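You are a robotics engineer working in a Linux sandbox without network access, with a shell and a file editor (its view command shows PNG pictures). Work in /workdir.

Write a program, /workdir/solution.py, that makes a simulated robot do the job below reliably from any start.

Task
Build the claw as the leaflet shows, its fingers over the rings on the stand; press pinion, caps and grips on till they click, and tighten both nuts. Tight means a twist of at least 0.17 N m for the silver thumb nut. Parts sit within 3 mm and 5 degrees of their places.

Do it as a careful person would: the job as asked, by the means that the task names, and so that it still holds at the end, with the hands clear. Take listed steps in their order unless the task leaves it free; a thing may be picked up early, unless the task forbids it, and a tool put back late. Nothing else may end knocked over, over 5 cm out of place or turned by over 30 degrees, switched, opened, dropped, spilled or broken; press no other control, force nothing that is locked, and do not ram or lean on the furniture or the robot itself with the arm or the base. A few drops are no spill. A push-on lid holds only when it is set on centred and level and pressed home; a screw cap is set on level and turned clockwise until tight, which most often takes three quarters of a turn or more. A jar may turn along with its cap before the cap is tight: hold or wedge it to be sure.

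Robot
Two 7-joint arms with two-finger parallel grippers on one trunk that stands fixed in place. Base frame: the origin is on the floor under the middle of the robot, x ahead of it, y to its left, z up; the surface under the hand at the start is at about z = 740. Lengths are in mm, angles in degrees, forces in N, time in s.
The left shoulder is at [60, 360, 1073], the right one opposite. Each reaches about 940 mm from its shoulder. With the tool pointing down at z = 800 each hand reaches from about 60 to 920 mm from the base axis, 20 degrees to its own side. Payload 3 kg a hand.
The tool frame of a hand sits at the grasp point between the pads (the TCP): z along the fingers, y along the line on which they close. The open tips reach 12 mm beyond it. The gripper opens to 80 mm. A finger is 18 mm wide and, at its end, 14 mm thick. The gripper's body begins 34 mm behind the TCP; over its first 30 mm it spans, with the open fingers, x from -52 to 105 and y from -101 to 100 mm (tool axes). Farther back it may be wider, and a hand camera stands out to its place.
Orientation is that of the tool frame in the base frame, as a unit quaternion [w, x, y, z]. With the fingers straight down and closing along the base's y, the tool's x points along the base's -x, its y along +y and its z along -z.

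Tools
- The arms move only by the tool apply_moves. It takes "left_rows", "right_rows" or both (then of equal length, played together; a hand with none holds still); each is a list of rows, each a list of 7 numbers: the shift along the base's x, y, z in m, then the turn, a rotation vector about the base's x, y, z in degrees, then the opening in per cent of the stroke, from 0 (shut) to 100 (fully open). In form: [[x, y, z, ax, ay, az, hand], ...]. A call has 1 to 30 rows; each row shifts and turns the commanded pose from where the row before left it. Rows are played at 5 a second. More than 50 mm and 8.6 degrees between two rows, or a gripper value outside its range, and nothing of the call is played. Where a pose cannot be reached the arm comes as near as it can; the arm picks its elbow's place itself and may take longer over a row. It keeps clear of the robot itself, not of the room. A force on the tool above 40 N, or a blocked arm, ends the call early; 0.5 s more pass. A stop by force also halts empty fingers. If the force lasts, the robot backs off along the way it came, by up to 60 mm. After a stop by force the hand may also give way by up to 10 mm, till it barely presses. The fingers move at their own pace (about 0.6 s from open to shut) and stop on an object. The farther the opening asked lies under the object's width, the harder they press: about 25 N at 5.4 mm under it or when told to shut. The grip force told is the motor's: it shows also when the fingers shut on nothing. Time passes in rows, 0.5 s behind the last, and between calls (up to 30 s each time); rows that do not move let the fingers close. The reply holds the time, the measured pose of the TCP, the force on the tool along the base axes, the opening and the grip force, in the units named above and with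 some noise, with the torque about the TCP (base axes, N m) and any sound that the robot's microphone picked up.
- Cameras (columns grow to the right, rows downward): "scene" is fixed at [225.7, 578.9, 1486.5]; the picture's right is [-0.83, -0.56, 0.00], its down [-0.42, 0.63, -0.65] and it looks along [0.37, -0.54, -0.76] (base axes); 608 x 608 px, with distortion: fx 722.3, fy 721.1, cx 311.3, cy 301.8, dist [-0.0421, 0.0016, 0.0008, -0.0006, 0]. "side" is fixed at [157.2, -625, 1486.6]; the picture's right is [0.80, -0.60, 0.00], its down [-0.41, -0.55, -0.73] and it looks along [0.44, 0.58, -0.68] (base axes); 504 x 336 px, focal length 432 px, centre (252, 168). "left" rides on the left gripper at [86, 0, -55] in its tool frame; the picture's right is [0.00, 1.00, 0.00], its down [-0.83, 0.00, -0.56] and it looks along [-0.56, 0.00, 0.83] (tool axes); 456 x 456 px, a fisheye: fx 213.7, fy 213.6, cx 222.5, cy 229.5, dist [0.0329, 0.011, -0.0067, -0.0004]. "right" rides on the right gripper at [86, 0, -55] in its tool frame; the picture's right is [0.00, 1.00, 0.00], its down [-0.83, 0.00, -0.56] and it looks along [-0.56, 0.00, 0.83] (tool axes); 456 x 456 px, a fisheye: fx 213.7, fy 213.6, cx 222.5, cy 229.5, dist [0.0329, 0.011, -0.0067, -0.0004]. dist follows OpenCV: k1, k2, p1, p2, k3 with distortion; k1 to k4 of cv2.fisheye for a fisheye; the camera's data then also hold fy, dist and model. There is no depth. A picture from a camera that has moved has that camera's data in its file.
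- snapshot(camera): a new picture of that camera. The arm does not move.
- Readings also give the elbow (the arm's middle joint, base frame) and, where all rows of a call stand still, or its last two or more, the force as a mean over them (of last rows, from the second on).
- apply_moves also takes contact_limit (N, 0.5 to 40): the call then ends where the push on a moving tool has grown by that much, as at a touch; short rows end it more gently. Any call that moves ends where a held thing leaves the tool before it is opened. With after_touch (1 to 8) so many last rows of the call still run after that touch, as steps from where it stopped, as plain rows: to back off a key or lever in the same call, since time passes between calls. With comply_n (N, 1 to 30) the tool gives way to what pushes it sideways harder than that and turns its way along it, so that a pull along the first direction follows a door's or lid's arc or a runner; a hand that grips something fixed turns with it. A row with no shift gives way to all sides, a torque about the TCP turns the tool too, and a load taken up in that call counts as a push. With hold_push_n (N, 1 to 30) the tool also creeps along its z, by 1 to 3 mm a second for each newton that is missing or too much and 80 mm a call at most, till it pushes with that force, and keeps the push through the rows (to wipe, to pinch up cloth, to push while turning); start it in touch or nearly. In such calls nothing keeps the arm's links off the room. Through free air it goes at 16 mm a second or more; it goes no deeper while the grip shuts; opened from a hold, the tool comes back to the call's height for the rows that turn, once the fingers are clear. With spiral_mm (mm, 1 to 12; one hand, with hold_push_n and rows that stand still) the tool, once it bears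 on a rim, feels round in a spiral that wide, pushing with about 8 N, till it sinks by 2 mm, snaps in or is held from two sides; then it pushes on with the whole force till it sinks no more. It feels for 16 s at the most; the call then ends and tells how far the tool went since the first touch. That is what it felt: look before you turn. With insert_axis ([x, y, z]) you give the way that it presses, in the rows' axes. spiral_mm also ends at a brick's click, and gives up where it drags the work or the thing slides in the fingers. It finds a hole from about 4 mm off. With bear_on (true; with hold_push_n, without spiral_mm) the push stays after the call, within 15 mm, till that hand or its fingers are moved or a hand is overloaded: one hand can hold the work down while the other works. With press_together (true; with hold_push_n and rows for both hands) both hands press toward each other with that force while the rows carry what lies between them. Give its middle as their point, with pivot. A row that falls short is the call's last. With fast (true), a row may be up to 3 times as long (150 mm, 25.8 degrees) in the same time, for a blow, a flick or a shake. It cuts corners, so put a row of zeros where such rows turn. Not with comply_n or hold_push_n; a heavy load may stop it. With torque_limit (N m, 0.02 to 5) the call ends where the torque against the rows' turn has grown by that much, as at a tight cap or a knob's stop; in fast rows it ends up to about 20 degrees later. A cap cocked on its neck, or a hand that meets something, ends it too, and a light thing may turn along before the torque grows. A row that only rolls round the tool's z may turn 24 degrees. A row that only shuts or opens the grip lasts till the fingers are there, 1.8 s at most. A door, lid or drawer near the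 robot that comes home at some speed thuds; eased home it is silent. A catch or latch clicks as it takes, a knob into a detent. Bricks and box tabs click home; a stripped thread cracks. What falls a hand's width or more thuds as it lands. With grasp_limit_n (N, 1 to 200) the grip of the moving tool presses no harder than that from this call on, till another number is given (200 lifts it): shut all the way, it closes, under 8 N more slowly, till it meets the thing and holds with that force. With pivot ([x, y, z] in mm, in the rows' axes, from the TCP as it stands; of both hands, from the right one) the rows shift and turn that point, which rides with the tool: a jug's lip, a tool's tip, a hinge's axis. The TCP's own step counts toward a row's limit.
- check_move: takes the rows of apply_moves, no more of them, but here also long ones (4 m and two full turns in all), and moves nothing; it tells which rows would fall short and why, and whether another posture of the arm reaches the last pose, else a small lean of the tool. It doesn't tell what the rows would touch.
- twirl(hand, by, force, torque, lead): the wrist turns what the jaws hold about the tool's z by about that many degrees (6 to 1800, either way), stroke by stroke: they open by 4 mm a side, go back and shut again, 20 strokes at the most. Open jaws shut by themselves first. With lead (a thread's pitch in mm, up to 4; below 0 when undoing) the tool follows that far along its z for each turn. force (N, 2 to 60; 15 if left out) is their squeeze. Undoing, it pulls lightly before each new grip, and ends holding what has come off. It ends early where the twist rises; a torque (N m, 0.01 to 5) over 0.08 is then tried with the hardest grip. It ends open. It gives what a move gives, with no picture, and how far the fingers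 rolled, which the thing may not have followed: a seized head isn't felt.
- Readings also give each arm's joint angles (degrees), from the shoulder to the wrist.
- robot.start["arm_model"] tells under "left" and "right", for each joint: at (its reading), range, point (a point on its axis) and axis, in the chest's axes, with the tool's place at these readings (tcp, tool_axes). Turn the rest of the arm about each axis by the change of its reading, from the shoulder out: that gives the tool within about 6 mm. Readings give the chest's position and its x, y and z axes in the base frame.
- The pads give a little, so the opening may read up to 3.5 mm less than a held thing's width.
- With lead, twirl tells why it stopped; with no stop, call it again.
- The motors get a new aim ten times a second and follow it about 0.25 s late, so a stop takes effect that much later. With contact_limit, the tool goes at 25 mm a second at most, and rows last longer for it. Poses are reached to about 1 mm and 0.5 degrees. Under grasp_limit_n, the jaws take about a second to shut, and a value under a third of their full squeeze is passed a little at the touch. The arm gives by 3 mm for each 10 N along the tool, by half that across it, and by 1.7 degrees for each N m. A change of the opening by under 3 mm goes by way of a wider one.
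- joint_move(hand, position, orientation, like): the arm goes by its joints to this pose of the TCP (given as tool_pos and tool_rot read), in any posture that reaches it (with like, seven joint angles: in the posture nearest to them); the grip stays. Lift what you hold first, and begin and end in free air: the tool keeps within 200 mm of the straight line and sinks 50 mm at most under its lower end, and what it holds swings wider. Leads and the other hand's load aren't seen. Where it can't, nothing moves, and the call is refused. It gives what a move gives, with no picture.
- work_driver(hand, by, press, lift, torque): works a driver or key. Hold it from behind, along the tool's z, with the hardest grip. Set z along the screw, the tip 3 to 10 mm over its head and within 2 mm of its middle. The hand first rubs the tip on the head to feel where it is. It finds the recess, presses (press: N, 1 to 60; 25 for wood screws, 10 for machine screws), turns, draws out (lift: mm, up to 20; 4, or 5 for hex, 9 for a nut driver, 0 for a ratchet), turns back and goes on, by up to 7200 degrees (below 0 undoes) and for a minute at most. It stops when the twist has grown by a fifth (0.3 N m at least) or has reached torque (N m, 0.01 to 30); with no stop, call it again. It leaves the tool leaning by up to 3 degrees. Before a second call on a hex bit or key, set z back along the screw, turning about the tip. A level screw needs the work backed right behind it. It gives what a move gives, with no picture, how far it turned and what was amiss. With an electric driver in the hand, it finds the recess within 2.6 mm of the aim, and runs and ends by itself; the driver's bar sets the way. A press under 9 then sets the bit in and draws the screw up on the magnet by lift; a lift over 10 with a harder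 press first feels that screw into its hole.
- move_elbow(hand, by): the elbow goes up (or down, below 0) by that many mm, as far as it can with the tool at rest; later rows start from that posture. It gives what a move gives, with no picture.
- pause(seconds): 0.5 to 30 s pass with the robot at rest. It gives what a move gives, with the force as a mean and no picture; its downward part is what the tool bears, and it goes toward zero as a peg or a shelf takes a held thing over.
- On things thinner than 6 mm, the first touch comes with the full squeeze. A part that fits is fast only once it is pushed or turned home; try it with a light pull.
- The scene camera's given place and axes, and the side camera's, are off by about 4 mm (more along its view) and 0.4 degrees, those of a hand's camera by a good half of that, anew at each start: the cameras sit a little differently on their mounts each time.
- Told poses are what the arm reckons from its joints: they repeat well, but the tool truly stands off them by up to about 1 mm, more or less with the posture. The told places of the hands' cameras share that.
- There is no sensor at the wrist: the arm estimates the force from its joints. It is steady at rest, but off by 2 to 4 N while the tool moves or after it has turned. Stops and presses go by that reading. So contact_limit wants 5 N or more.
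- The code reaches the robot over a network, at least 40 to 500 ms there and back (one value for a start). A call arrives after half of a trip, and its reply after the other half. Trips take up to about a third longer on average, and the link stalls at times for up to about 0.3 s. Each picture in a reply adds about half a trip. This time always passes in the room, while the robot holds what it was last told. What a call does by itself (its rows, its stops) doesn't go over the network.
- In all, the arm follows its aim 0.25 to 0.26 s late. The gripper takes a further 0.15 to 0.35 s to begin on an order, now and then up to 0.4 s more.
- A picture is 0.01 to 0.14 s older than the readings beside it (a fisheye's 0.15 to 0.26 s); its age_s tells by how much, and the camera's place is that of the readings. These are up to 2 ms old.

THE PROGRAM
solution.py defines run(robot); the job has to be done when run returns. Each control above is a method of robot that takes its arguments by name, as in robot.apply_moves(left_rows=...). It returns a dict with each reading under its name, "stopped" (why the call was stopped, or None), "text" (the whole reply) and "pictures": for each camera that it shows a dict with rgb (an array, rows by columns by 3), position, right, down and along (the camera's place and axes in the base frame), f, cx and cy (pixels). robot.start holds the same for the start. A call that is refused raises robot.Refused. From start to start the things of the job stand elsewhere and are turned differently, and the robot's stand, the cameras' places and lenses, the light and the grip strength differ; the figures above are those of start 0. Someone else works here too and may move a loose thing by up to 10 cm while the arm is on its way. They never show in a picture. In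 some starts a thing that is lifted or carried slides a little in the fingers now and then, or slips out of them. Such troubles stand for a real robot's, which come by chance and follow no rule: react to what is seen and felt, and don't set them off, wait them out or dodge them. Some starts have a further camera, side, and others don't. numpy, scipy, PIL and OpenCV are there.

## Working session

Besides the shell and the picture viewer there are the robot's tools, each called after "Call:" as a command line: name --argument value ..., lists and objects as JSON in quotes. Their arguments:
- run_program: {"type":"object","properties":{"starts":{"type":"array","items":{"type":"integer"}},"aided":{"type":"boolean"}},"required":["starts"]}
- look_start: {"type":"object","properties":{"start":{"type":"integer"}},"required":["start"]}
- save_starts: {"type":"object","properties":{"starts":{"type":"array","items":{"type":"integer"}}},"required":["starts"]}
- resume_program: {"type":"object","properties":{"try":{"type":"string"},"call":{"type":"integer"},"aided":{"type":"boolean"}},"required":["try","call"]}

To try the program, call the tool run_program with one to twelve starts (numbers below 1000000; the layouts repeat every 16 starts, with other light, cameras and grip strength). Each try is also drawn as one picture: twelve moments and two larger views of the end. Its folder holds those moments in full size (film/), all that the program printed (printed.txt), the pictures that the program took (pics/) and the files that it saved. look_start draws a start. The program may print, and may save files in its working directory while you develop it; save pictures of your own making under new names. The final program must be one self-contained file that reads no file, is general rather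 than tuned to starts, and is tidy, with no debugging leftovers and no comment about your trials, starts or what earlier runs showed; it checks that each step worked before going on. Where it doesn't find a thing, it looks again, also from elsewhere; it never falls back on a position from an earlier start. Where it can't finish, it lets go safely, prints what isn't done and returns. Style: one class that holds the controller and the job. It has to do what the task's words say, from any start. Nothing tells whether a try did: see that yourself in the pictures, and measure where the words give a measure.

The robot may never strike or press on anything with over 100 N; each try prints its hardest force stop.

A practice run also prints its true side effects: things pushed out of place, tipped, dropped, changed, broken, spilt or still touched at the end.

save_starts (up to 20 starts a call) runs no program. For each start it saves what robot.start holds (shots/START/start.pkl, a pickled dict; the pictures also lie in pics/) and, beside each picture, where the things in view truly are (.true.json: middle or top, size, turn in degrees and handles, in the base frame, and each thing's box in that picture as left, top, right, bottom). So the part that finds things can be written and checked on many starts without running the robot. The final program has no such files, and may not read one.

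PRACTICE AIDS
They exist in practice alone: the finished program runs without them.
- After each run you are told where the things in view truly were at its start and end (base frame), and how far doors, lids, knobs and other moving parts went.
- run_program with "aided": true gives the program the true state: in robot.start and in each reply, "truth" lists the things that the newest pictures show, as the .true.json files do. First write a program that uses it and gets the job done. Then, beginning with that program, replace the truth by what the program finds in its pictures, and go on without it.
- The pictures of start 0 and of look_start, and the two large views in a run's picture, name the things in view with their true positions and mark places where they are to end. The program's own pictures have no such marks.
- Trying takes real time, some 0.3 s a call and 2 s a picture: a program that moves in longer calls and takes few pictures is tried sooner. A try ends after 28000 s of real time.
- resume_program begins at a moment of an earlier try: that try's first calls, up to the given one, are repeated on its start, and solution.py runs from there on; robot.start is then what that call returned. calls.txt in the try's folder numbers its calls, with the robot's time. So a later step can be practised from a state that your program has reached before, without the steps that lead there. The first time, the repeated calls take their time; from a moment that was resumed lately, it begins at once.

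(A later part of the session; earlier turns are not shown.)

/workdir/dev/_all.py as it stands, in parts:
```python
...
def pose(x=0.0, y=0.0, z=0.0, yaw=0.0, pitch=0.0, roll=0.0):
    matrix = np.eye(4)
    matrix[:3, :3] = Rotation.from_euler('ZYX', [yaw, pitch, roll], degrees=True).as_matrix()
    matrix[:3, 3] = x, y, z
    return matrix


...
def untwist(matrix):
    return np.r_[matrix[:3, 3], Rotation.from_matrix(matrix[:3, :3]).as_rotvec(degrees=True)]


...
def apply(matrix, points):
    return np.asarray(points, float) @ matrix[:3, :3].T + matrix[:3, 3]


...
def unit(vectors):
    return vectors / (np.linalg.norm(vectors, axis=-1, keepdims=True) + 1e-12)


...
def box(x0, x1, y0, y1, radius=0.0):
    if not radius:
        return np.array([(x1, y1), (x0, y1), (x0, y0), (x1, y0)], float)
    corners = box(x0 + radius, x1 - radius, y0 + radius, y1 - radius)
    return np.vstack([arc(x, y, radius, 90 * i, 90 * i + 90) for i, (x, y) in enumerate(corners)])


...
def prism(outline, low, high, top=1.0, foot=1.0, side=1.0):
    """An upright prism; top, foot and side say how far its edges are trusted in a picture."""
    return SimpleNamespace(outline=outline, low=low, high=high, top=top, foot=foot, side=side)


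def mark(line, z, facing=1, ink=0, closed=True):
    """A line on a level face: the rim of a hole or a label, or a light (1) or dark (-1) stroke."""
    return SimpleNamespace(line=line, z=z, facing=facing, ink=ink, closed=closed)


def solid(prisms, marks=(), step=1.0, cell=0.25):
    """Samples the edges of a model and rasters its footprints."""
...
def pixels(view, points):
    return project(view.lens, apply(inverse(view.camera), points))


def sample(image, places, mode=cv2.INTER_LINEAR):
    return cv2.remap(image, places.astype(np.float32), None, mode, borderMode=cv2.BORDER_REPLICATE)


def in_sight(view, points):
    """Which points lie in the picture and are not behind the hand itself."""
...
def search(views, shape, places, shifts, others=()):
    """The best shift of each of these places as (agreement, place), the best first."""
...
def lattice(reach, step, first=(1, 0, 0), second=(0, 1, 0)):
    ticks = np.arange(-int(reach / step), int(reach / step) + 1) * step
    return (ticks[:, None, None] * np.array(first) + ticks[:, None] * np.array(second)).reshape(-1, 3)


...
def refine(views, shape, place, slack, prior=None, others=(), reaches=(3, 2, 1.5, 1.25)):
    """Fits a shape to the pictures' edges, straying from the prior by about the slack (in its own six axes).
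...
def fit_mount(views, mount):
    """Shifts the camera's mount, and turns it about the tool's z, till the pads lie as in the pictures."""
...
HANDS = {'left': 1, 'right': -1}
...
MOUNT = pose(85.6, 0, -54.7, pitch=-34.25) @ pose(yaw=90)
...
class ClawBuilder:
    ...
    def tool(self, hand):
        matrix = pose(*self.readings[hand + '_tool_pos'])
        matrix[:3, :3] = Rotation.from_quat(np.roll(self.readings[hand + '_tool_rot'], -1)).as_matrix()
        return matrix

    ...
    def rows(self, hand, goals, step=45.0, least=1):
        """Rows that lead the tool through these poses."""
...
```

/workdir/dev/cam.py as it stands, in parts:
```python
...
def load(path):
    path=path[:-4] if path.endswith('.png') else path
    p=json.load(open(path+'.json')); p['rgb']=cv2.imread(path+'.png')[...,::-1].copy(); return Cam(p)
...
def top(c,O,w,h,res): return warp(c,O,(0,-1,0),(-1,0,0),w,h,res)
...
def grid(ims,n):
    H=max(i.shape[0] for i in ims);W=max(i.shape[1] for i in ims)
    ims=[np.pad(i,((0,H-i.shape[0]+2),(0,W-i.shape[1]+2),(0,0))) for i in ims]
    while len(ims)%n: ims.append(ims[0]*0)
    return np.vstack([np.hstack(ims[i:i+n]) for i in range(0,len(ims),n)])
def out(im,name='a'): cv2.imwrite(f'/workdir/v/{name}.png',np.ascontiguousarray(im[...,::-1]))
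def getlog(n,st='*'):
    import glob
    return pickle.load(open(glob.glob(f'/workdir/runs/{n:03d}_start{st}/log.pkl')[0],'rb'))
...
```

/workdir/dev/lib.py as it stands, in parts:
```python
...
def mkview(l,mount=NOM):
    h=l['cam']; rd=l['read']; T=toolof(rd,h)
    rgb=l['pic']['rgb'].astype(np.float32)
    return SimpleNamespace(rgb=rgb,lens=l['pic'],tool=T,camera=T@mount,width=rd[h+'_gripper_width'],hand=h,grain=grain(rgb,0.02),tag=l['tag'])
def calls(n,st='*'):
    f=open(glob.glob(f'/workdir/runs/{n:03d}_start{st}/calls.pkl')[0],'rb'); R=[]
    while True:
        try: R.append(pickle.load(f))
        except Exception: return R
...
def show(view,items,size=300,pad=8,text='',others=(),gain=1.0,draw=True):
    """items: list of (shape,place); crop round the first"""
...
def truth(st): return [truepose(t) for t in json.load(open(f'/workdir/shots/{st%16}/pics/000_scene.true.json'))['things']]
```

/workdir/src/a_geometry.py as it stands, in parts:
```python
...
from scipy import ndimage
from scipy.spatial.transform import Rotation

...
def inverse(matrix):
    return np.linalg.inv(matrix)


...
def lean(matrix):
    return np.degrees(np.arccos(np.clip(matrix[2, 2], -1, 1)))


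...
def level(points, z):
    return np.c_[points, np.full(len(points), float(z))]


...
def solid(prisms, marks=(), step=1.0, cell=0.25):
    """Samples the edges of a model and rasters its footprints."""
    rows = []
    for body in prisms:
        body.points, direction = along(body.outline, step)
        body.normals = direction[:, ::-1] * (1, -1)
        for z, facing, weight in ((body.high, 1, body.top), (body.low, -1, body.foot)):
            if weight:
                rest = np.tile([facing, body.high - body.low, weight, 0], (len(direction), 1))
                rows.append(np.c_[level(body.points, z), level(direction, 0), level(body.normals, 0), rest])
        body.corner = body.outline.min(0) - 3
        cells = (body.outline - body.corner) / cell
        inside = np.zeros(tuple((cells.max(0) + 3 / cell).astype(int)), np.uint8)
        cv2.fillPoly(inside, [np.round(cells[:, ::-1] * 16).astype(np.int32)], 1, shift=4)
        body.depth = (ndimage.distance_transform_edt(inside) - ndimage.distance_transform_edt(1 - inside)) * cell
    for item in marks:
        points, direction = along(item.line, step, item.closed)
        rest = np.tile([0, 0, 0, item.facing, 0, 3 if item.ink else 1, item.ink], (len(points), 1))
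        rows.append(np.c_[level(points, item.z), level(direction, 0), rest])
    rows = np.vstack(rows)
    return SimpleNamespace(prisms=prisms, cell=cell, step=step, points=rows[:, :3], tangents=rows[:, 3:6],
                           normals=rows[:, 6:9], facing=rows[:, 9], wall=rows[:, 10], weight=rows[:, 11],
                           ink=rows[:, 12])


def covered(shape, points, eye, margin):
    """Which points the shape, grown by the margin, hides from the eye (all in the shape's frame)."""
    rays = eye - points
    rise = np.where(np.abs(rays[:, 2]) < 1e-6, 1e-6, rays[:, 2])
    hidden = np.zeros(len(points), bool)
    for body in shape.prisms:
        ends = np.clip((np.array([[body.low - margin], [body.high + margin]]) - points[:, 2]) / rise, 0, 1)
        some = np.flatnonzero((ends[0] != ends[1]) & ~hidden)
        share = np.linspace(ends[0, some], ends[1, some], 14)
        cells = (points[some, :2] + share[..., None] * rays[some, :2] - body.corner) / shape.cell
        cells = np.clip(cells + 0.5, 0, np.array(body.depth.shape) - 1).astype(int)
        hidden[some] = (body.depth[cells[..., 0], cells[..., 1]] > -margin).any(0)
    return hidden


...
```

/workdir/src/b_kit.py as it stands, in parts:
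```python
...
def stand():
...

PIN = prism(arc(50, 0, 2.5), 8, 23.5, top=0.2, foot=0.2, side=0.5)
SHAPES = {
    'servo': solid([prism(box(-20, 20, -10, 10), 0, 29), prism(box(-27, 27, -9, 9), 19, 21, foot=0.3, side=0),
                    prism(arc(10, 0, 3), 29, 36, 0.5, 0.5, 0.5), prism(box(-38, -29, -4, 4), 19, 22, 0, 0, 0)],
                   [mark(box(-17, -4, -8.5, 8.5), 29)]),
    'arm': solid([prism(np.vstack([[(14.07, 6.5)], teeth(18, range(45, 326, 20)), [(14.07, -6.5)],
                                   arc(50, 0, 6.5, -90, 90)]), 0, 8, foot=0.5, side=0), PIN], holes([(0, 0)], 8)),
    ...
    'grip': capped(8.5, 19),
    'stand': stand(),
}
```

View /workdir/v/a.png

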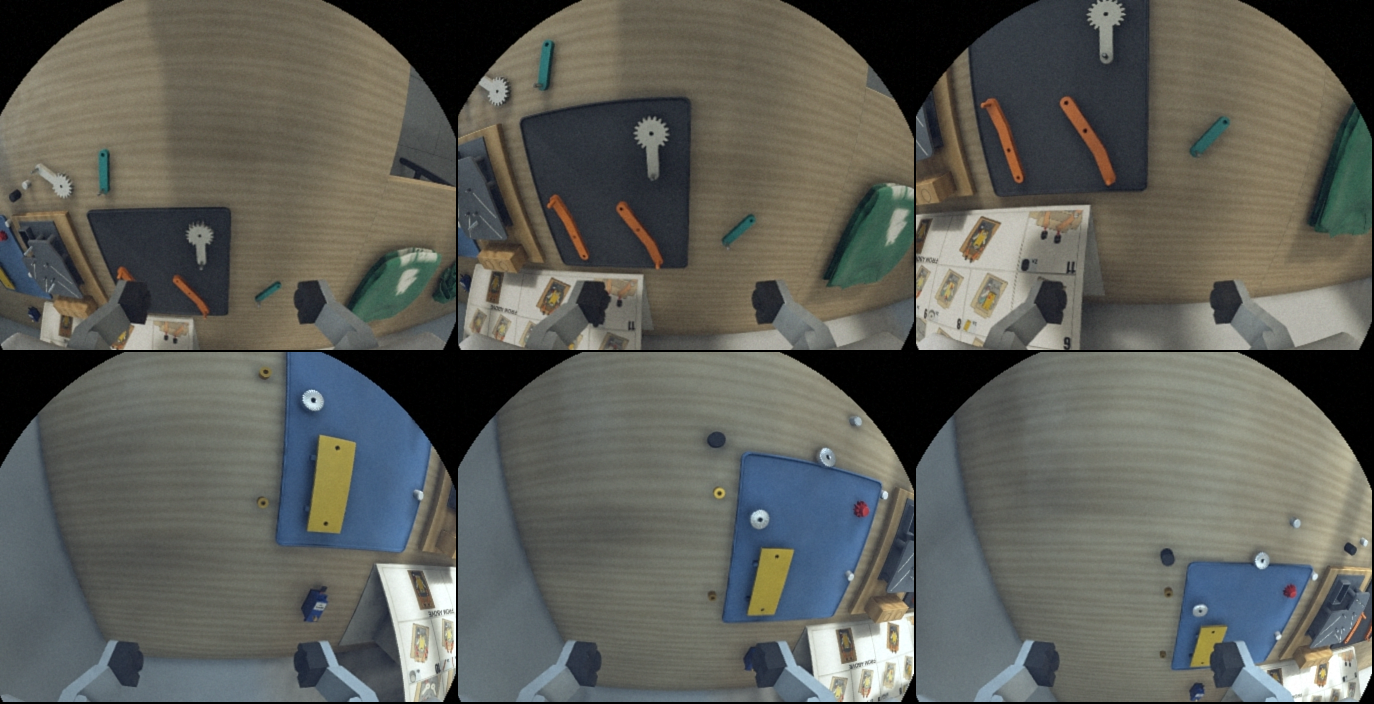

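```bash
cd /workdir && cat > src/d_table.py <<'E'
# ---------------------------------------------------------------- the table from above

TABLE = 740.0
CORNER = np.array([260, -720])
SIZE = (800, 1440)


def whiten(views):
    """Gives each view the gain that turns the table's wood to a grey of 1."""
    for hand in {view.hand for view in views}:
        own = [view for view in views if view.hand == hand]
        colours = np.vstack([cv2.blur(view.rgb, (5, 5))[30:260:5, 120:340:5].reshape(-1, 3) for view in own]) + 1
        tints = np.log(colours[:, ::2] / colours[:, 1:2])
        warm = (tints[:, 0] - tints[:, 1] > 0.05) & (colours[:, 1] > 50)
        wood = np.median(colours[warm, 1]) * np.exp(np.insert(np.median(tints[warm], 0), 1, 0))
        for view in own:
            view.wood = wood


def from_above(views, z):
    """The views blended on a level plane, a pixel to the mm, in colours relative to the wood's."""
    ground = np.stack(np.meshgrid(*(np.arange(3.5, size, 8) + low for size, low in zip(SIZE, CORNER)), [z],
                                  indexing='ij'), -1)[:, :, 0]
    total, weight = np.full(SIZE + (3,), 1e-12, np.float32), np.full(SIZE, 1e-12, np.float32)
    for view in views:
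        steep = unit(view.camera[:3, 3] - ground)[..., 2] ** 24 * ndimage.binary_erosion(in_sight(view, ground))
        places, share = (cv2.resize(item.astype(np.float32), SIZE[::-1]) for item in (pixels(view, ground), steep))
        total += sample(view.rgb / view.wood.astype(np.float32), places) * share[..., None]
        weight += share
    return total / weight[..., None]


def tint(colours):
    """Redness, blueness and lightness, as logarithms."""
    red, green, blue = np.moveaxis(np.log(np.maximum(colours, 0) + 0.08), -1, 0)
    return np.stack([red - green, blue - green, (red + green + blue) / 3], -1)


E
cd dev; cat > q.py <<'E'
from lib import *
D={}; ims=[]; MM={}
SP={'servo':(-25,0,21),'arm':(22,0,8),'link':(22,0,8),'left finger':(20,-3.8,8),'right finger':(20,3.8,8),'spacer':(4.3,0,10),'cover':(0,0,5),'pinion':(0,0,16),'cap':(0,0,12),'grip':(0,0,19),'nut':(7,0,12),'stand':(70,0,0)}
SP['servo']=(1,0,30)
for st in range(12):
    L=getlog(6,st); V=[mkview(l) for l in L]
    for h in HANDS:
        M=fit_mount([v for v in V if v.hand==h],MOUNT); MM[st,h]=M
        for v in V:
            if v.hand==h: v.camera=v.tool@M
    whiten(V); t=time.time(); top=from_above(V,750); dt=time.time()-t
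    if st in(2,5,7,10): ims.append(cv2.resize(np.clip(top[::-1,::-1][40:720,170:1270]*(130,120,100),0,255).astype(np.uint8),None,fx=0.72,fy=0.72,interpolation=cv2.INTER_AREA))
    for k,P in truth(st):
        p=apply(P,SP[k]); v=min(V,key=lambda v:np.linalg.norm(v.camera[:3,3]-p)+1e3*(not in_sight(v,p[None])[0]))
        D.setdefault(k,[]).append(tint(sample(cv2.blur(v.rgb,(3,3)),pixels(v,p)[None,None])[0,0]/v.wood))
    C=[P for k,P in truth(st) if k=='cover'][0]
    for k,y in(('blue',50),('dark',520)):
        i,j=(C[:2,3]+(-50,y)-CORNER).astype(int); D.setdefault(k,[]).append(tint(np.median(top[i-60:i+60,j-60:j+60].reshape(-1,3),0)))
    print(st,V[0].wood,V[1].wood,round(dt,2),end=' | ')
pickle.dump(MM,open('mm6.pkl','wb'))
print()
for k in D: print(k,np.median(D[k],0),np.std(D[k],0),np.min(D[k],0),np.max(D[k],0))
out(grid(ims,2))
E
python q.py
```

```text
0 [141.98 130.96 115.81] [174.23 168.36 149.69] 0.84 | 1 [158.91 150.16 126.84] [124.2  120.52 100.6 ] 0.7 | 2 [102.51  95.72  80.23] [112.33 113.2  102.94] 0.89 | 3 [149.5  140.   121.87] [113.93 106.48  92.4 ] 1.18 | 4 [137.25 127.12 107.9 ] [127.11 114.24  97.95] 0.99 | 5 [151.65 142.76 126.09] [127.74 122.64 109.58] 1.01 | 6 [151.29 146.18 134.21] [147.33 146.2  137.73] 0.69 | 7 [130.25 125.96 112.83] [124.93 114.6   99.76] 0.89 | 8 [138.68 130.52 113.38] [122.22 120.52 109.71] 0.86 | 9 [173.99 151.2  123.08] [152.32 151.4  135.98] 0.84 | 10 [151.3  140.64 118.13] [111.1  103.96  88.26] 0.98 | 11 [124.15 123.   108.77] [128.9  128.   114.32] 0.76 | 
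stand [-0.14  0.23 -0.33] [0.02 0.01 0.07] [-0.19  0.21 -0.39] [-0.12  0.26 -0.12]
servo [-0.31  0.6  -0.34] [0.06 0.05 0.2 ] [-0.47  0.53 -0.66] [-0.28  0.69 -0.  ]
arm [-0.09  0.12  0.42] [0.01 0.01 0.09] [-0.1   0.09  0.32] [-0.07  0.14  0.75]
link [-0.76  0.16 -0.13] [0.06 0.02 0.09] [-0.84  0.13 -0.32] [-0.64  0.21  0.01]
left finger [ 0.41 -0.3  -0.08] [0.03 0.07 0.11] [ 0.31 -0.38 -0.28] [ 0.43 -0.16  0.09]
spacer [ 0.07 -0.19 -0.14] [0.03 0.11 0.24] [ 0.01 -0.42 -0.65] [ 0.14 -0.03  0.32]
right finger [ 0.41 -0.31 -0.1 ] [0.03 0.05 0.06] [ 0.33 -0.36 -0.19] [ 0.44 -0.18  0.  ]
cover [ 0.08 -0.62 -0.06] [0.03 0.08 0.11] [ 0.01 -0.77 -0.13] [ 0.09 -0.48  0.28]
pinion [ 0.71  0.2  -0.2 ] [0.06 0.04 0.1 ] [ 0.59  0.15 -0.41] [ 0.8   0.3  -0.12]
cap [-0.11  0.15  0.4 ] [0.02 0.02 0.15] [-0.13  0.11  0.03] [-0.04  0.19  0.79]
grip [-0.12  0.28 -0.6 ] [0.02 0.02 0.07] [-0.15  0.24 -0.75] [-0.09  0.31 -0.53]
nut [-0.1   0.15  0.44] [0.03 0.03 0.21] [-0.15  0.1   0.1 ] [-0.05  0.2   0.77]
blue [-0.32  0.39 -0.16] [0.02 0.02 0.08] [-0.35  0.35 -0.23] [-0.29  0.44  0.04]
dark [-0.12  0.23 -0.49] [0.02 0.02 0.04] [-0.15  0.21 -0.59] [-0.1   0.28 -0.45]
```

View /workdir/v/a.png

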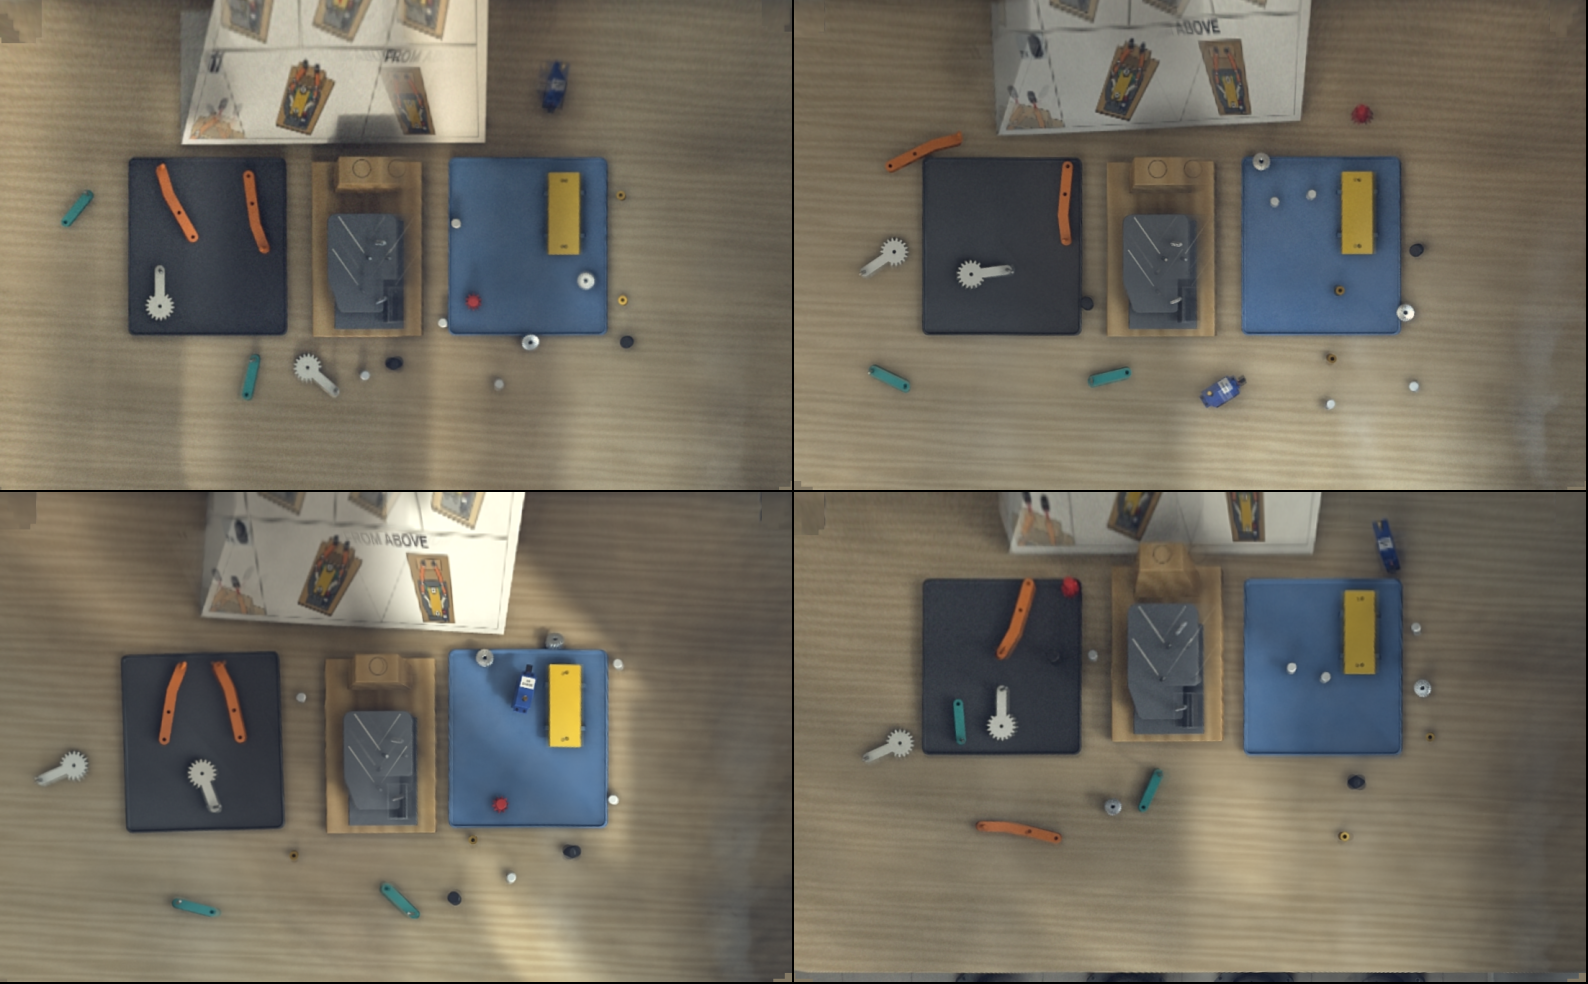

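```bash
cd /workdir/dev; cat > q.py <<'E'
from lib import *
C=calls(8); prev=None; rd={}
for c in C:
    if c['name']=='keep': continue
    rd.update(c['reply'])
    T=c['reply'].get('truth')
    if not T: continue
    cur={t['name']:(t['centre'],t['yaw'],t['tilt']) for t in T if t['name'] in('red pinion','claw body','blue servo')}
    if prev:
        for k in cur:
            if k in prev and cur[k]!=prev[k]: print(c['n'],c['name'],rd['time'],k,cur[k],rd['right_tool_pos'])
    prev={**(prev or {}),**cur}
print([ (c['n'],c['name'],'truth' in c['reply']) for c in C if c['name']!='keep'][88:98])
for n in (264,266,268,418):
  print([ (t['name'],t['centre'],t['foot_top_z'],t['yaw'],t['tilt']) for c in C if c['n']==n and c['name']=='snapshot' for t in c['reply']['truth'] if t['name'][:6] in('silver','claw c')])
E
python q.py
```

```text
37 apply_moves 69.2 blue servo ([730.0, -366.0, 758.0], 168.0, 0) [726.2, -382.5, 773.5]
38 apply_moves 71.3 blue servo ([729.0, -366.0, 788.0], 168.0, 0) [725.8, -382.6, 803.5]
40 apply_moves 76.6 blue servo ([606.0, -42.0, 812.0], -86.0, 0) [623.6, -40.4, 827.8]
41 snapshot 76.6 blue servo ([607.0, -42.0, 812.0], -86.0, 0) [623.6, -40.4, 827.8]
42 apply_moves 79.2 blue servo ([607.0, -42.0, 793.0], -87.0, 0) [624.7, -40.2, 807.9]
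44 apply_moves 81.5 blue servo ([608.0, -41.0, 790.0], -87.0, 0) [625.3, -39.6, 805.2]
46 apply_moves 83.4 blue servo ([603.0, -42.0, 780.0], -86.0, 21) [625.3, -39.6, 805.2]
65 apply_moves 116.8 claw body ([689.0, -3.0, 775.0], -86.0, 0) [499.6, -399.2, 1039.8]
65 apply_moves 116.8 blue servo ([604.0, -42.0, 780.0], -86.0, 21) [499.6, -399.2, 1039.8]
87 apply_moves 157.6 blue servo ([603.0, -42.0, 780.0], -86.0, 21) [499.5, -399.3, 1039.8]
93 apply_moves 170.9 red pinion ([463.0, -110.0, 748.0], -34.0, 0) [509.2, -84.5, 790.4]
109 apply_moves 195.6 blue servo ([604.0, -42.0, 780.0], -86.0, 21) [619.5, -39.5, 814.8]
115 apply_moves 205.0 blue servo ([604.0, -42.0, 780.0], -85.0, 21) [619.5, -39.6, 815.5]
116 apply_moves 207.2 blue servo ([604.0, -42.0, 780.0], -86.0, 21) [619.4, -40.1, 854.4]
223 apply_moves 385.1 claw body ([689.0, -4.0, 775.0], -85.0, 0) [608.7, -8.5, 805.2]
223 apply_moves 385.1 blue servo ([604.0, -44.0, 780.0], -85.0, 21) [608.7, -8.5, 805.2]
224 apply_moves 387.4 blue servo ([604.0, -43.0, 780.0], -85.0, 21) [608.5, -8.7, 850.2]
265 apply_moves 449.8 blue servo ([604.0, -44.0, 780.0], -85.0, 21) [608.6, -10.2, 821.5]
267 twirl 512.1 claw body ([697.0, 11.0, 775.0], -90.0, 0) [608.6, -10.1, 820.1]
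267 twirl 512.1 blue servo ([609.0, -21.0, 780.0], -90.0, 21) [608.6, -10.1, 820.1]
350 apply_moves 647.5 blue servo ([609.0, -22.0, 781.0], -90.0, 20) [691.5, -48.4, 812.4]
351 apply_moves 649.8 blue servo ([609.0, -21.0, 780.0], -91.0, 21) [691.4, -49.0, 857.1]
410 apply_moves 740.7 blue servo ([609.0, -21.0, 780.0], -90.0, 21) [785.6, -10.3, 811.4]
[(88, 'apply_moves', True), (89, 'snapshot', True), (90, 'apply_moves', True), (91, 'apply_moves', True), (92, 'snapshot', True), (93, 'apply_moves', True), (94, 'snapshot', True), (95, 'apply_moves', True), (96, 'apply_moves', True), (97, 'apply_moves', True)]
[('claw cover', [655.0, -6.0, 803.0], [796.0, 810.0], -85.0, 9), ('silver thumb nut', [610.0, -10.0, 817.0], [810.0, 824.0], 4.0, 0)]
[('claw cover', [655.0, -7.0, 803.0], [797.0, 809.0], -85.0, 9), ('silver thumb nut', [610.0, -10.0, 814.0], [808.0, 821.0], 4.0, 0)]
[('claw cover', [663.0, 11.0, 803.0], [797.0, 808.0], -90.0, 7), ('silver thumb nut', [618.0, 11.0, 813.0], [806.0, 819.0], 79.0, 0)]
[('claw cover', [664.0, 11.0, 803.0], [797.0, 809.0], -90.0, 8), ('silver thumb nut', [618.0, 11.0, 813.0], [806.0, 819.0], 79.0, 0)]
```

```bash
cd /workdir/dev; cat > q.py <<'E'
from lib import *
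MM=pickle.load(open('mm.pkl','rb')); L=getlog(4,5)
V=[mkview(l,MM[5,l['cam']]) for l in L if l['cam']=='right' and l['tag'] in('silver thumb nut','rubber grip','claw cover','red pinion','short brass spacer')]
M6=pickle.load(open('mm6.pkl','rb'))
def tray(a,b,h,t): return solid([prism(box(-a,a,-b,b,8),0,h,side=0)],[mark(box(-a+t,a-t,-b+t,b-t,8-t),h)],step=1.5)
P=pose(677,-185,740); R=[]
for h in (7,8,9,10):
  for a in (121,122,123):
    for b in (108,109,110):
        sh=solid([prism(box(-a,a,-b,b,8),0,h,side=0)],step=4)
        Q=search(V[::3],sh,[P],lattice(4,1))[0][1]; Q,q=refine(V,sh,Q,np.array([3,3,0,0,0,2.])); R.append((q,a,b,h,Q))
R.sort(key=lambda r:-r[0])
for r in R[:5]: print(r[:4],untwist(r[4]))
q,a,b,h,Q=R[0]; sh=tray(a,b,h,3); ims=[]
dummy=solid([prism(box(-22,22,-22,22),0,8)])
for c in ((-95,-105),(120,-105),(45,-50),(73,-65)):
    T=Q@pose(*c); W=sorted(V,key=lambda v:np.linalg.norm(v.camera[:3,3]-T[:3,3])+1e3*(not in_sight(v,T[None,:3,3])[0]))
    for v in W[:4:2]: ims.append(show(v,[(dummy,T)],draw=False,gain=1.2)); 
    ims.append(show(v,[(dummy,T),(sh,Q)],gain=1.2))
out(grid(ims,6))
E
python q.py
```

```text
(np.float64(0.5875060501581952), 123, 109, 7) [ 679.36 -181.5   740.     -0.     -0.      0.07]
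(np.float64(0.5527505113725382), 123, 108, 8) [ 679.37 -181.97  740.      0.      0.     -0.08]
(np.float64(0.5405777033225857), 122, 109, 7) [ 678.14 -181.46  740.      0.     -0.      0.04]
(np.float64(0.5374732564504766), 123, 110, 7) [ 679.35 -180.64  740.     -0.     -0.      0.11]
(np.float64(0.5363276446757267), 121, 109, 7) [ 677.01 -181.49  740.      0.     -0.      0.06]
```

View /workdir/v/a.png

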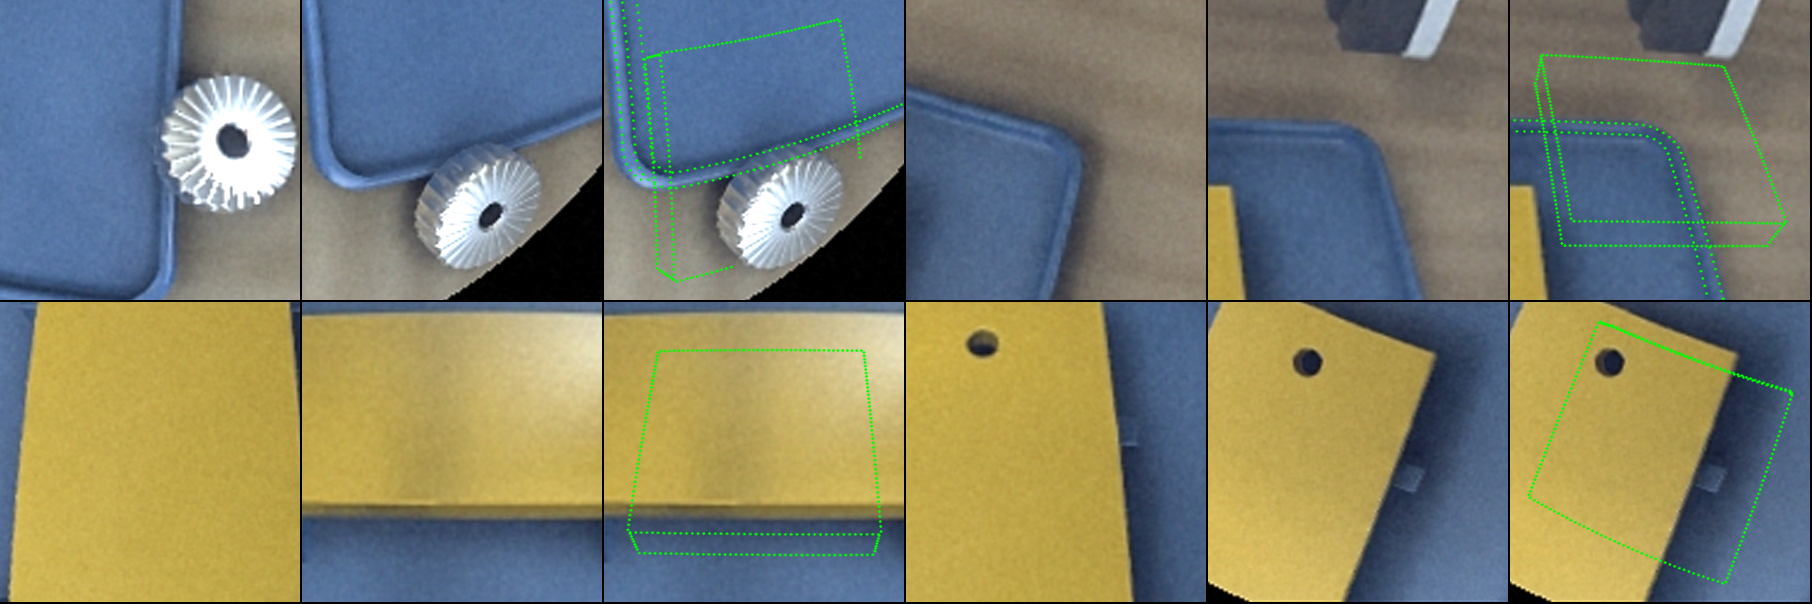

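```bash
cd /workdir && python - <<'E'
import re
s=open('src/a_geometry.py').read()
s=s.replace("from scipy.spatial.transform import Rotation","from scipy.spatial import ConvexHull\nfrom scipy.spatial.transform import Rotation")
s=s.replace('''    rows = np.vstack(rows)
    return SimpleNamespace(prisms=prisms, cell=cell, step=step, points''','''    rows = np.vstack(rows)
    centre = np.average([np.r_[np.argwhere(body.depth > 0).mean(0) * cell + body.corner, (body.low + body.high) / 2]
                         for body in prisms], 0, [(body.depth > 0).sum() * (body.high - body.low) for body in prisms])
    return SimpleNamespace(prisms=prisms, cell=cell, step=step, points''')
s=s.replace("ink=rows[:, 12])","ink=rows[:, 12], centre=centre)")
s=s.replace('''def covered(shape''','''def rests(shape, rolls):
    """The poses in which a shape lies still on level ground, its centre over the origin; upright first."""
    faces = ConvexHull(shape.points - shape.centre).equations
    feet = -faces[:, :3] * faces[:, 3:]
    stable = faces[(feet @ faces[:, :3].T + faces[:, 3]).max(1) < 0.02]
    found = [pose(*-shape.centre[:2])]
    for x, y, z, depth in stable[np.argsort(-stable[:, 3])]:
        tip, way = np.degrees(np.arccos(np.clip(-z, -1, 1))), 0 if rolls else np.degrees(np.arctan2(y, x))
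        rest = pose(z=-depth, yaw=way, pitch=tip) @ pose(yaw=-way) @ pose(*-shape.centre)
        if -depth < 22 and all(lean(rest @ inverse(other)) > 12 for other in found):
            found.append(rest)
    return found


def covered(shape''')
open('src/a_geometry.py','w').write(s)
s=open('src/b_kit.py').read()
s=s.replace("""    'stand': stand(),
}
""","""    'stand': stand(),
    'dark tray': tray(),
    'blue tray': tray(14.6, 70.6),
}

# Redness, blueness and lightness beside the table's wood, and how far each may stray.
WHITE = (-0.1, 0.14, 0.45), (0.06, 0.07, 0.3)
ORANGE = (0.41, -0.3, -0.08), (0.1, 0.14, 0.4)
COLOURS = {
    'servo': ((-0.3, 0.6, -0.35), (0.12, 0.1, 0.4)), 'link': ((-0.74, 0.16, -0.13), (0.16, 0.09, 0.4)),
    'pinion': ((0.68, 0.2, -0.25), (0.2, 0.12, 0.4)), 'spacer': ((0.08, -0.28, -0.2), (0.08, 0.16, 0.45)),
    'cover': ((0.08, -0.62, -0.03), (0.1, 0.2, 0.4)), 'grip': ((-0.12, 0.27, -0.68), (0.07, 0.08, 0.18)),
    'arm': WHITE, 'nut': WHITE, 'cap': WHITE, 'left finger': ORANGE, 'right finger': ORANGE,
    'stand': ((-0.14, 0.23, -0.33), (0.06, 0.07, 0.22)), 'dark tray': ((-0.12, 0.24, -0.52), (0.06, 0.08, 0.2)),
    'blue tray': ((-0.32, 0.39, -0.14), (0.08, 0.09, 0.35)),
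}
# The turn after which a part looks the same again.
PERIODS = dict.fromkeys(SHAPES, 360) | {'cover': 180, 'pinion': 36, 'spacer': 0, 'nut': 0, 'cap': 0, 'grip': 0}
RESTS = {kind: rests(shape, PERIODS[kind] < 180) for kind, shape in SHAPES.items()}

# The leaflet's steps: each part and its place on the stand.
LEAFLET = [('servo', pose(-34.6, -32.4, -31)), ('arm', pose(0, 18.2, 0, 35)), ('arm', pose(0, -18.2, 0, -35)),
           ('pinion', pose(-24.6, -32.4, 0, 12)), ('link', pose(38, 11, 0, 35)), ('link', pose(38, -11, 0, -35)),
           ('spacer', pose(56, 0, 0)), ('spacer', pose(-36, 0, 0)), ('cover', pose(10, 0, 10)),
           ('nut', pose(56, 0, 15)), ('nut', pose(-36, 0, 15)),
           ('left finger', pose(40.96, 46.88, 8)), ('right finger', pose(40.96, -46.88, 8)),
           ('cap', pose(78.96, 39.68, 16)), ('cap', pose(78.96, -39.68, 16)),
           ('cap', pose(40.96, 46.88, 16)), ('cap', pose(40.96, -46.88, 16)),
           ('grip', pose(139.96, 19.98, 16)), ('grip', pose(139.96, -19.98, 16))]
""")
s=s.replace('''PIN = prism''','''def tray(*ribs):
    return solid([prism(box(-123, 123, -109, 109, 8), 0, 7.5, side=0)]
                 + [prism(box(x - 2.5, x + 2.5, -80, -25), 4, 12, 0, 0, 0) for x in ribs], step=6, cell=1)


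PIN = prism''')
open('src/b_kit.py','w').write(s)
E
cat >> src/d_table.py <<'E'
def likeness(tints, kind):
    colour, spread = np.float32(COLOURS[kind])
    return np.exp(-0.5 * (((tints - colour) / spread) ** 2).sum(-1))


def patches(mask):
    """The points on the table of each connected patch of a mask."""
    labels, _ = ndimage.label(mask)
    return [np.argwhere(labels[where] == number + 1) + (where[0].start, where[1].start) + CORNER
            for number, where in enumerate(ndimage.find_objects(labels))]


def long_axis(points):
    (xx, xy), (_, yy) = np.cov(points[:, :2].T)
    return np.degrees(np.arctan2(2 * xy, xx - yy)) / 2


def nearest(views, point, count):
    """The views that show this point from closest by."""
    seeing = [view for view in views if in_sight(view, np.array([point]))[0]]
    return sorted(seeing, key=lambda view: np.linalg.norm(view.camera[:3, 3] - point))[:count]


def paint(canvas, polygon, value):
    cv2.fillPoly(canvas, [np.round((polygon[:, 1::-1] - CORNER[::-1]) * 16).astype(np.int32)], value, shift=4)


def best_rectangle(weights, length, width, yaws):
    """The place of the rectangle that holds most of the weights and has least of them round it."""
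    small = cv2.resize(weights.astype(np.float32), None, fx=0.25, fy=0.25, interpolation=cv2.INTER_AREA)
    cells = level(np.mgrid[-45:46, -45:46].reshape(2, -1).T * 4, 0)
    found = []
    for yaw in yaws:
        outside = (np.abs(apply(pose(yaw=-yaw), cells)[:, :2]) - (length / 2, width / 2)).max(1)
        sums = cv2.filter2D(small, -1, ((outside < 0) * 2.0 - (outside < 12)).reshape(91, 91))
        x, y = np.array(np.unravel_index(sums.argmax(), sums.shape)) * 4 + 1.5 + CORNER
        found.append((sums.max(), pose(x, y, TABLE, yaw)))
    return max(found, key=lambda item: item[0])[1]


def find_furniture(views):
    """The places of the two trays and the stand, each with the share of its outline that was seen."""
    tints = tint(cv2.blur(from_above(views, TABLE + 7), (3, 3)))
    found, free = {}, np.ones(SIZE, np.uint8)
    for kind in ('blue tray', 'dark tray'):
        place = best_rectangle(likeness(tints, kind), 246, 218, range(-30, 31, 2))
        close = nearest(views, place[:3, 3], 4)
        place = search(close, SHAPES[kind], [place @ pose(yaw=yaw) for yaw in (-1, 0, 1)], lattice(3, 1))[0][1]
        found[kind] = refine(close, SHAPES[kind], place, (3, 3, 0, 0, 0, 2))
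        paint(free, apply(place, level(box(-140, 140, -125, 125), 0)), 0)
    tints = tint(cv2.blur(from_above(views, TABLE + 47), (3, 3)))
    middle = best_rectangle(likeness(tints, 'stand') * free, 150, 116, range(-45, 46, 3))
    close = nearest(views, middle[:3, 3], 3)
    places = [middle @ pose(yaw=yaw) @ pose(-13, 0, 47) for yaw in np.arange(-7.5, 8, 0.75)]
    place = search(close, SHAPES['stand'], places, lattice(16, 1))[0][1]
    found['stand'] = refine(close, SHAPES['stand'], place, (3, 3, 0, 0, 0, 2))
    return found


def find_leaflet(views, stand):
    """The middle of the leaflet's foot, which is where the paper begins beyond the stand."""
    tints = tint(cv2.blur(from_above(views, TABLE), (3, 3)))
    paper = np.minimum(tints[..., 2], 0.6) + 2 * np.minimum(tints[..., 1] - tints[..., 0], 0.15)
    grid = np.stack(np.meshgrid(np.arange(150, 330), np.arange(-380, 381, 4), [0], indexing='ij'), -1)[:, :, 0]
    found = []
    for yaw in np.arange(-12, 12.1, 0.5):
        frame = pose(*stand[:2, 3], TABLE, yaw)
        strip = sample(paper, (apply(frame, grid)[..., :2] - CORNER)[..., ::-1])
        rise = ndimage.uniform_filter1d(np.clip(strip[4:] - strip[:-4], -0.3, 0.3), 105, axis=1, mode='constant')
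        row, column = np.unravel_index(rise.argmax(), rise.shape)
        found.append((rise.max(), frame @ pose(*grid[row + 2, column])))
    return max(found, key=lambda item: item[0])[1]


E
cd dev; cat > q.py <<'E'
from lib import *
M6=pickle.load(open('mm6.pkl','rb')); ims=[]
for k in RESTS: print(k,[(round(lean(r)),round(np.degrees(np.arctan2(r[2,1],r[2,0]))),round(apply(r,SHAPES[k].centre)[2],1)) for r in RESTS[k]])
for st in range(12):
    V=[mkview(l,M6[st,l['cam']]) for l in getlog(6,st)]; whiten(V); t=time.time()
    F=find_furniture(V); S=F['stand'][0]; Lf=find_leaflet(V,S); print(st,round(time.time()-t,1),untwist(inverse(truth(st)[0][1])@S)[[0,1,5]],[(untwist(p)[[0,1,5]].round(1).tolist(),round(float(q),2)) for p,q in F.values()],untwist(Lf)[[0,1,5]])
    im=np.clip(from_above(V,744)*(130,120,100),0,255).astype(np.uint8)
    def poly(P,o): cv2.polylines(im,[np.round(apply(P,level(o,0))[:,1::-1]-CORNER[::-1]).astype(np.int32)],True,(255,0,0),2)
    for k in F: poly(F[k][0],SHAPES[k].prisms[k=='stand'].outline)
    poly(Lf,box(0,100,-210,210))
    ims.append(cv2.resize(im[::-1,::-1][60:560,270:1170],None,fx=0.42,fy=0.42,interpolation=cv2.INTER_AREA))
out(grid(ims,4))
E
python q.py
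```

```text
servo [(0, 0, np.float64(15.1)), (90, -90, np.float64(10.0)), (90, 90, np.float64(10.0)), (165, 0, np.float64(18.4)), (161, -60, np.float64(19.1)), (161, 60, np.float64(19.1))]
arm [(0, 0, np.float64(4.3)), (167, -5, np.float64(11.0)), (90, -105, np.float64(16.1)), (90, 106, np.float64(16.4)), (105, -105, np.float64(16.6)), (105, 106, np.float64(16.8))]
pinion [(0, 0, np.float64(6.8)), (180, 180, np.float64(9.2)), (119, 180, np.float64(10.5)), (90, 180, np.float64(11.4))]
link [(0, 0, np.float64(4.6)), (90, -90, np.float64(6.5)), (90, 90, np.float64(6.5)), (164, -10, np.float64(12.3)), (161, 35, np.float64(12.3)), (158, -46, np.float64(12.4))]
spacer [(0, 0, np.float64(5.0)), (180, 180, np.float64(5.0)), (90, 180, np.float64(6.0))]
cover [(0, 0, np.float64(2.5)), (180, 0, np.float64(2.5))]
nut [(0, 0, np.float64(6.2)), (180, 180, np.float64(6.2)), (90, 180, np.float64(11.6))]
left finger [(0, 0, np.float64(4.4)), (90, -101, np.float64(9.0)), (90, 75, np.float64(9.2)), (130, -101, np.float64(9.2)), (168, -68, np.float64(11.6))]
right finger [(0, 0, np.float64(4.4)), (90, 101, np.float64(8.9)), (130, 101, np.float64(9.2)), (90, -75, np.float64(9.2)), (168, 66, np.float64(11.5)), (147, -65, np.float64(13.2))]
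cap [(0, 0, np.float64(5.8)), (180, 180, np.float64(6.2)), (90, 180, np.float64(6.5)), (135, 180, np.float64(8.1))]
grip [(0, 0, np.float64(9.4)), (90, 180, np.float64(8.5)), (180, 180, np.float64(9.6)), (135, 180, np.float64(12.0))]
stand [(0, 0, np.float64(-32.5))]
dark tray [(0, 0, np.float64(3.8)), (180, 180, np.float64(3.8))]
blue tray [(0, 0, np.float64(3.8)), (180, 180, np.float64(3.7))]
0 4.9 [ 0.19 -0.92  0.38] [([678.6, -280.4, 0.1], 0.66), ([677.4, 162.0, -0.2], 0.57), ([653.2, -59.1, -0.6], 0.65)] [849.9  -72.29  -1.5 ]
1 5.4 [0.12 0.25 0.13] [([678.1, -231.5, -0.0], 0.55), ([697.5, 217.9, 0.4], 0.53), ([643.2, -5.9, 4.1], 0.57)] [854.22 -41.88   0.  ]
2 4.9 [ 0.01 -0.38 -0.04] [([678.5, -181.6, -0.0], 0.52), ([676.9, 262.1, -0.2], 0.56), ([628.0, 39.6, -0.0], 0.51)] [826.01  83.62   0.  ]
3 5.2 [-0.26 -1.26 -0.16] [([677.8, -283.7, 0.1], 0.61), ([677.1, 161.9, -0.3], 0.57), ([631.9, -51.4, 3.8], 0.54)] [841.86 -61.24  -0.5 ]
4 6.1 [-0.53 -0.51 -0.27] [([677.1, -282.7, -0.1], 0.55), ([677.4, 161.5, 0.1], 0.61), ([627.5, -67.3, 0.7], 0.6)] [825.48 -43.3    0.  ]
5 4.4 [ 0.28 -1.4   0.16] [([679.0, -180.8, 0.1], 0.63), ([677.0, 262.6, -0.0], 0.53), ([628.3, 38.6, 0.2], 0.48)] [845.77  54.01   3.  ]
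6 5.2 [ 1.98 -1.08  0.35] [([678.3, -182.0, 0.0], 0.62), ([678.5, 262.8, 0.4], 0.5), ([657.0, 33.4, 2.3], 0.42)] [849.51  52.15   2.  ]
7 4.3 [-0.07 -0.36  0.38] [([678.1, -182.5, -0.1], 0.59), ([672.3, 269.4, 1.8], 0.58), ([621.9, 20.6, 0.4], 0.59)] [839.03  57.59  -4.  ]
8 4.0 [-0.48 -0.4  -0.36] [([728.1, -181.7, -0.2], 0.56), ([727.9, 260.6, -0.1], 0.51), ([688.5, 57.2, -2.4], 0.63)] [887.81  11.17  -4.  ]
9 4.4 [-2.04  0.28  0.08] [([727.5, -230.9, 0.3], 0.46), ([727.4, 211.2, 12.1], 0.59), ([676.0, -9.7, 0.1], 0.46)] [890.95 -11.6   -0.5 ]
10 5.1 [ 0.04 -2.32  0.19] [([778.4, -184.6, 0.0], 0.66), ([777.7, 260.2, -0.4], 0.55), ([749.0, 31.7, 0.2], 0.52)] [944.04  35.68   0.  ]
11 4.9 [ 0.2  -1.05  0.29] [([728.9, -233.2, 0.0], 0.52), ([728.2, 211.0, 0.1], 0.55), ([688.2, -1.1, 0.3], 0.54)] [889.7  -58.81  -0.5 ]
```

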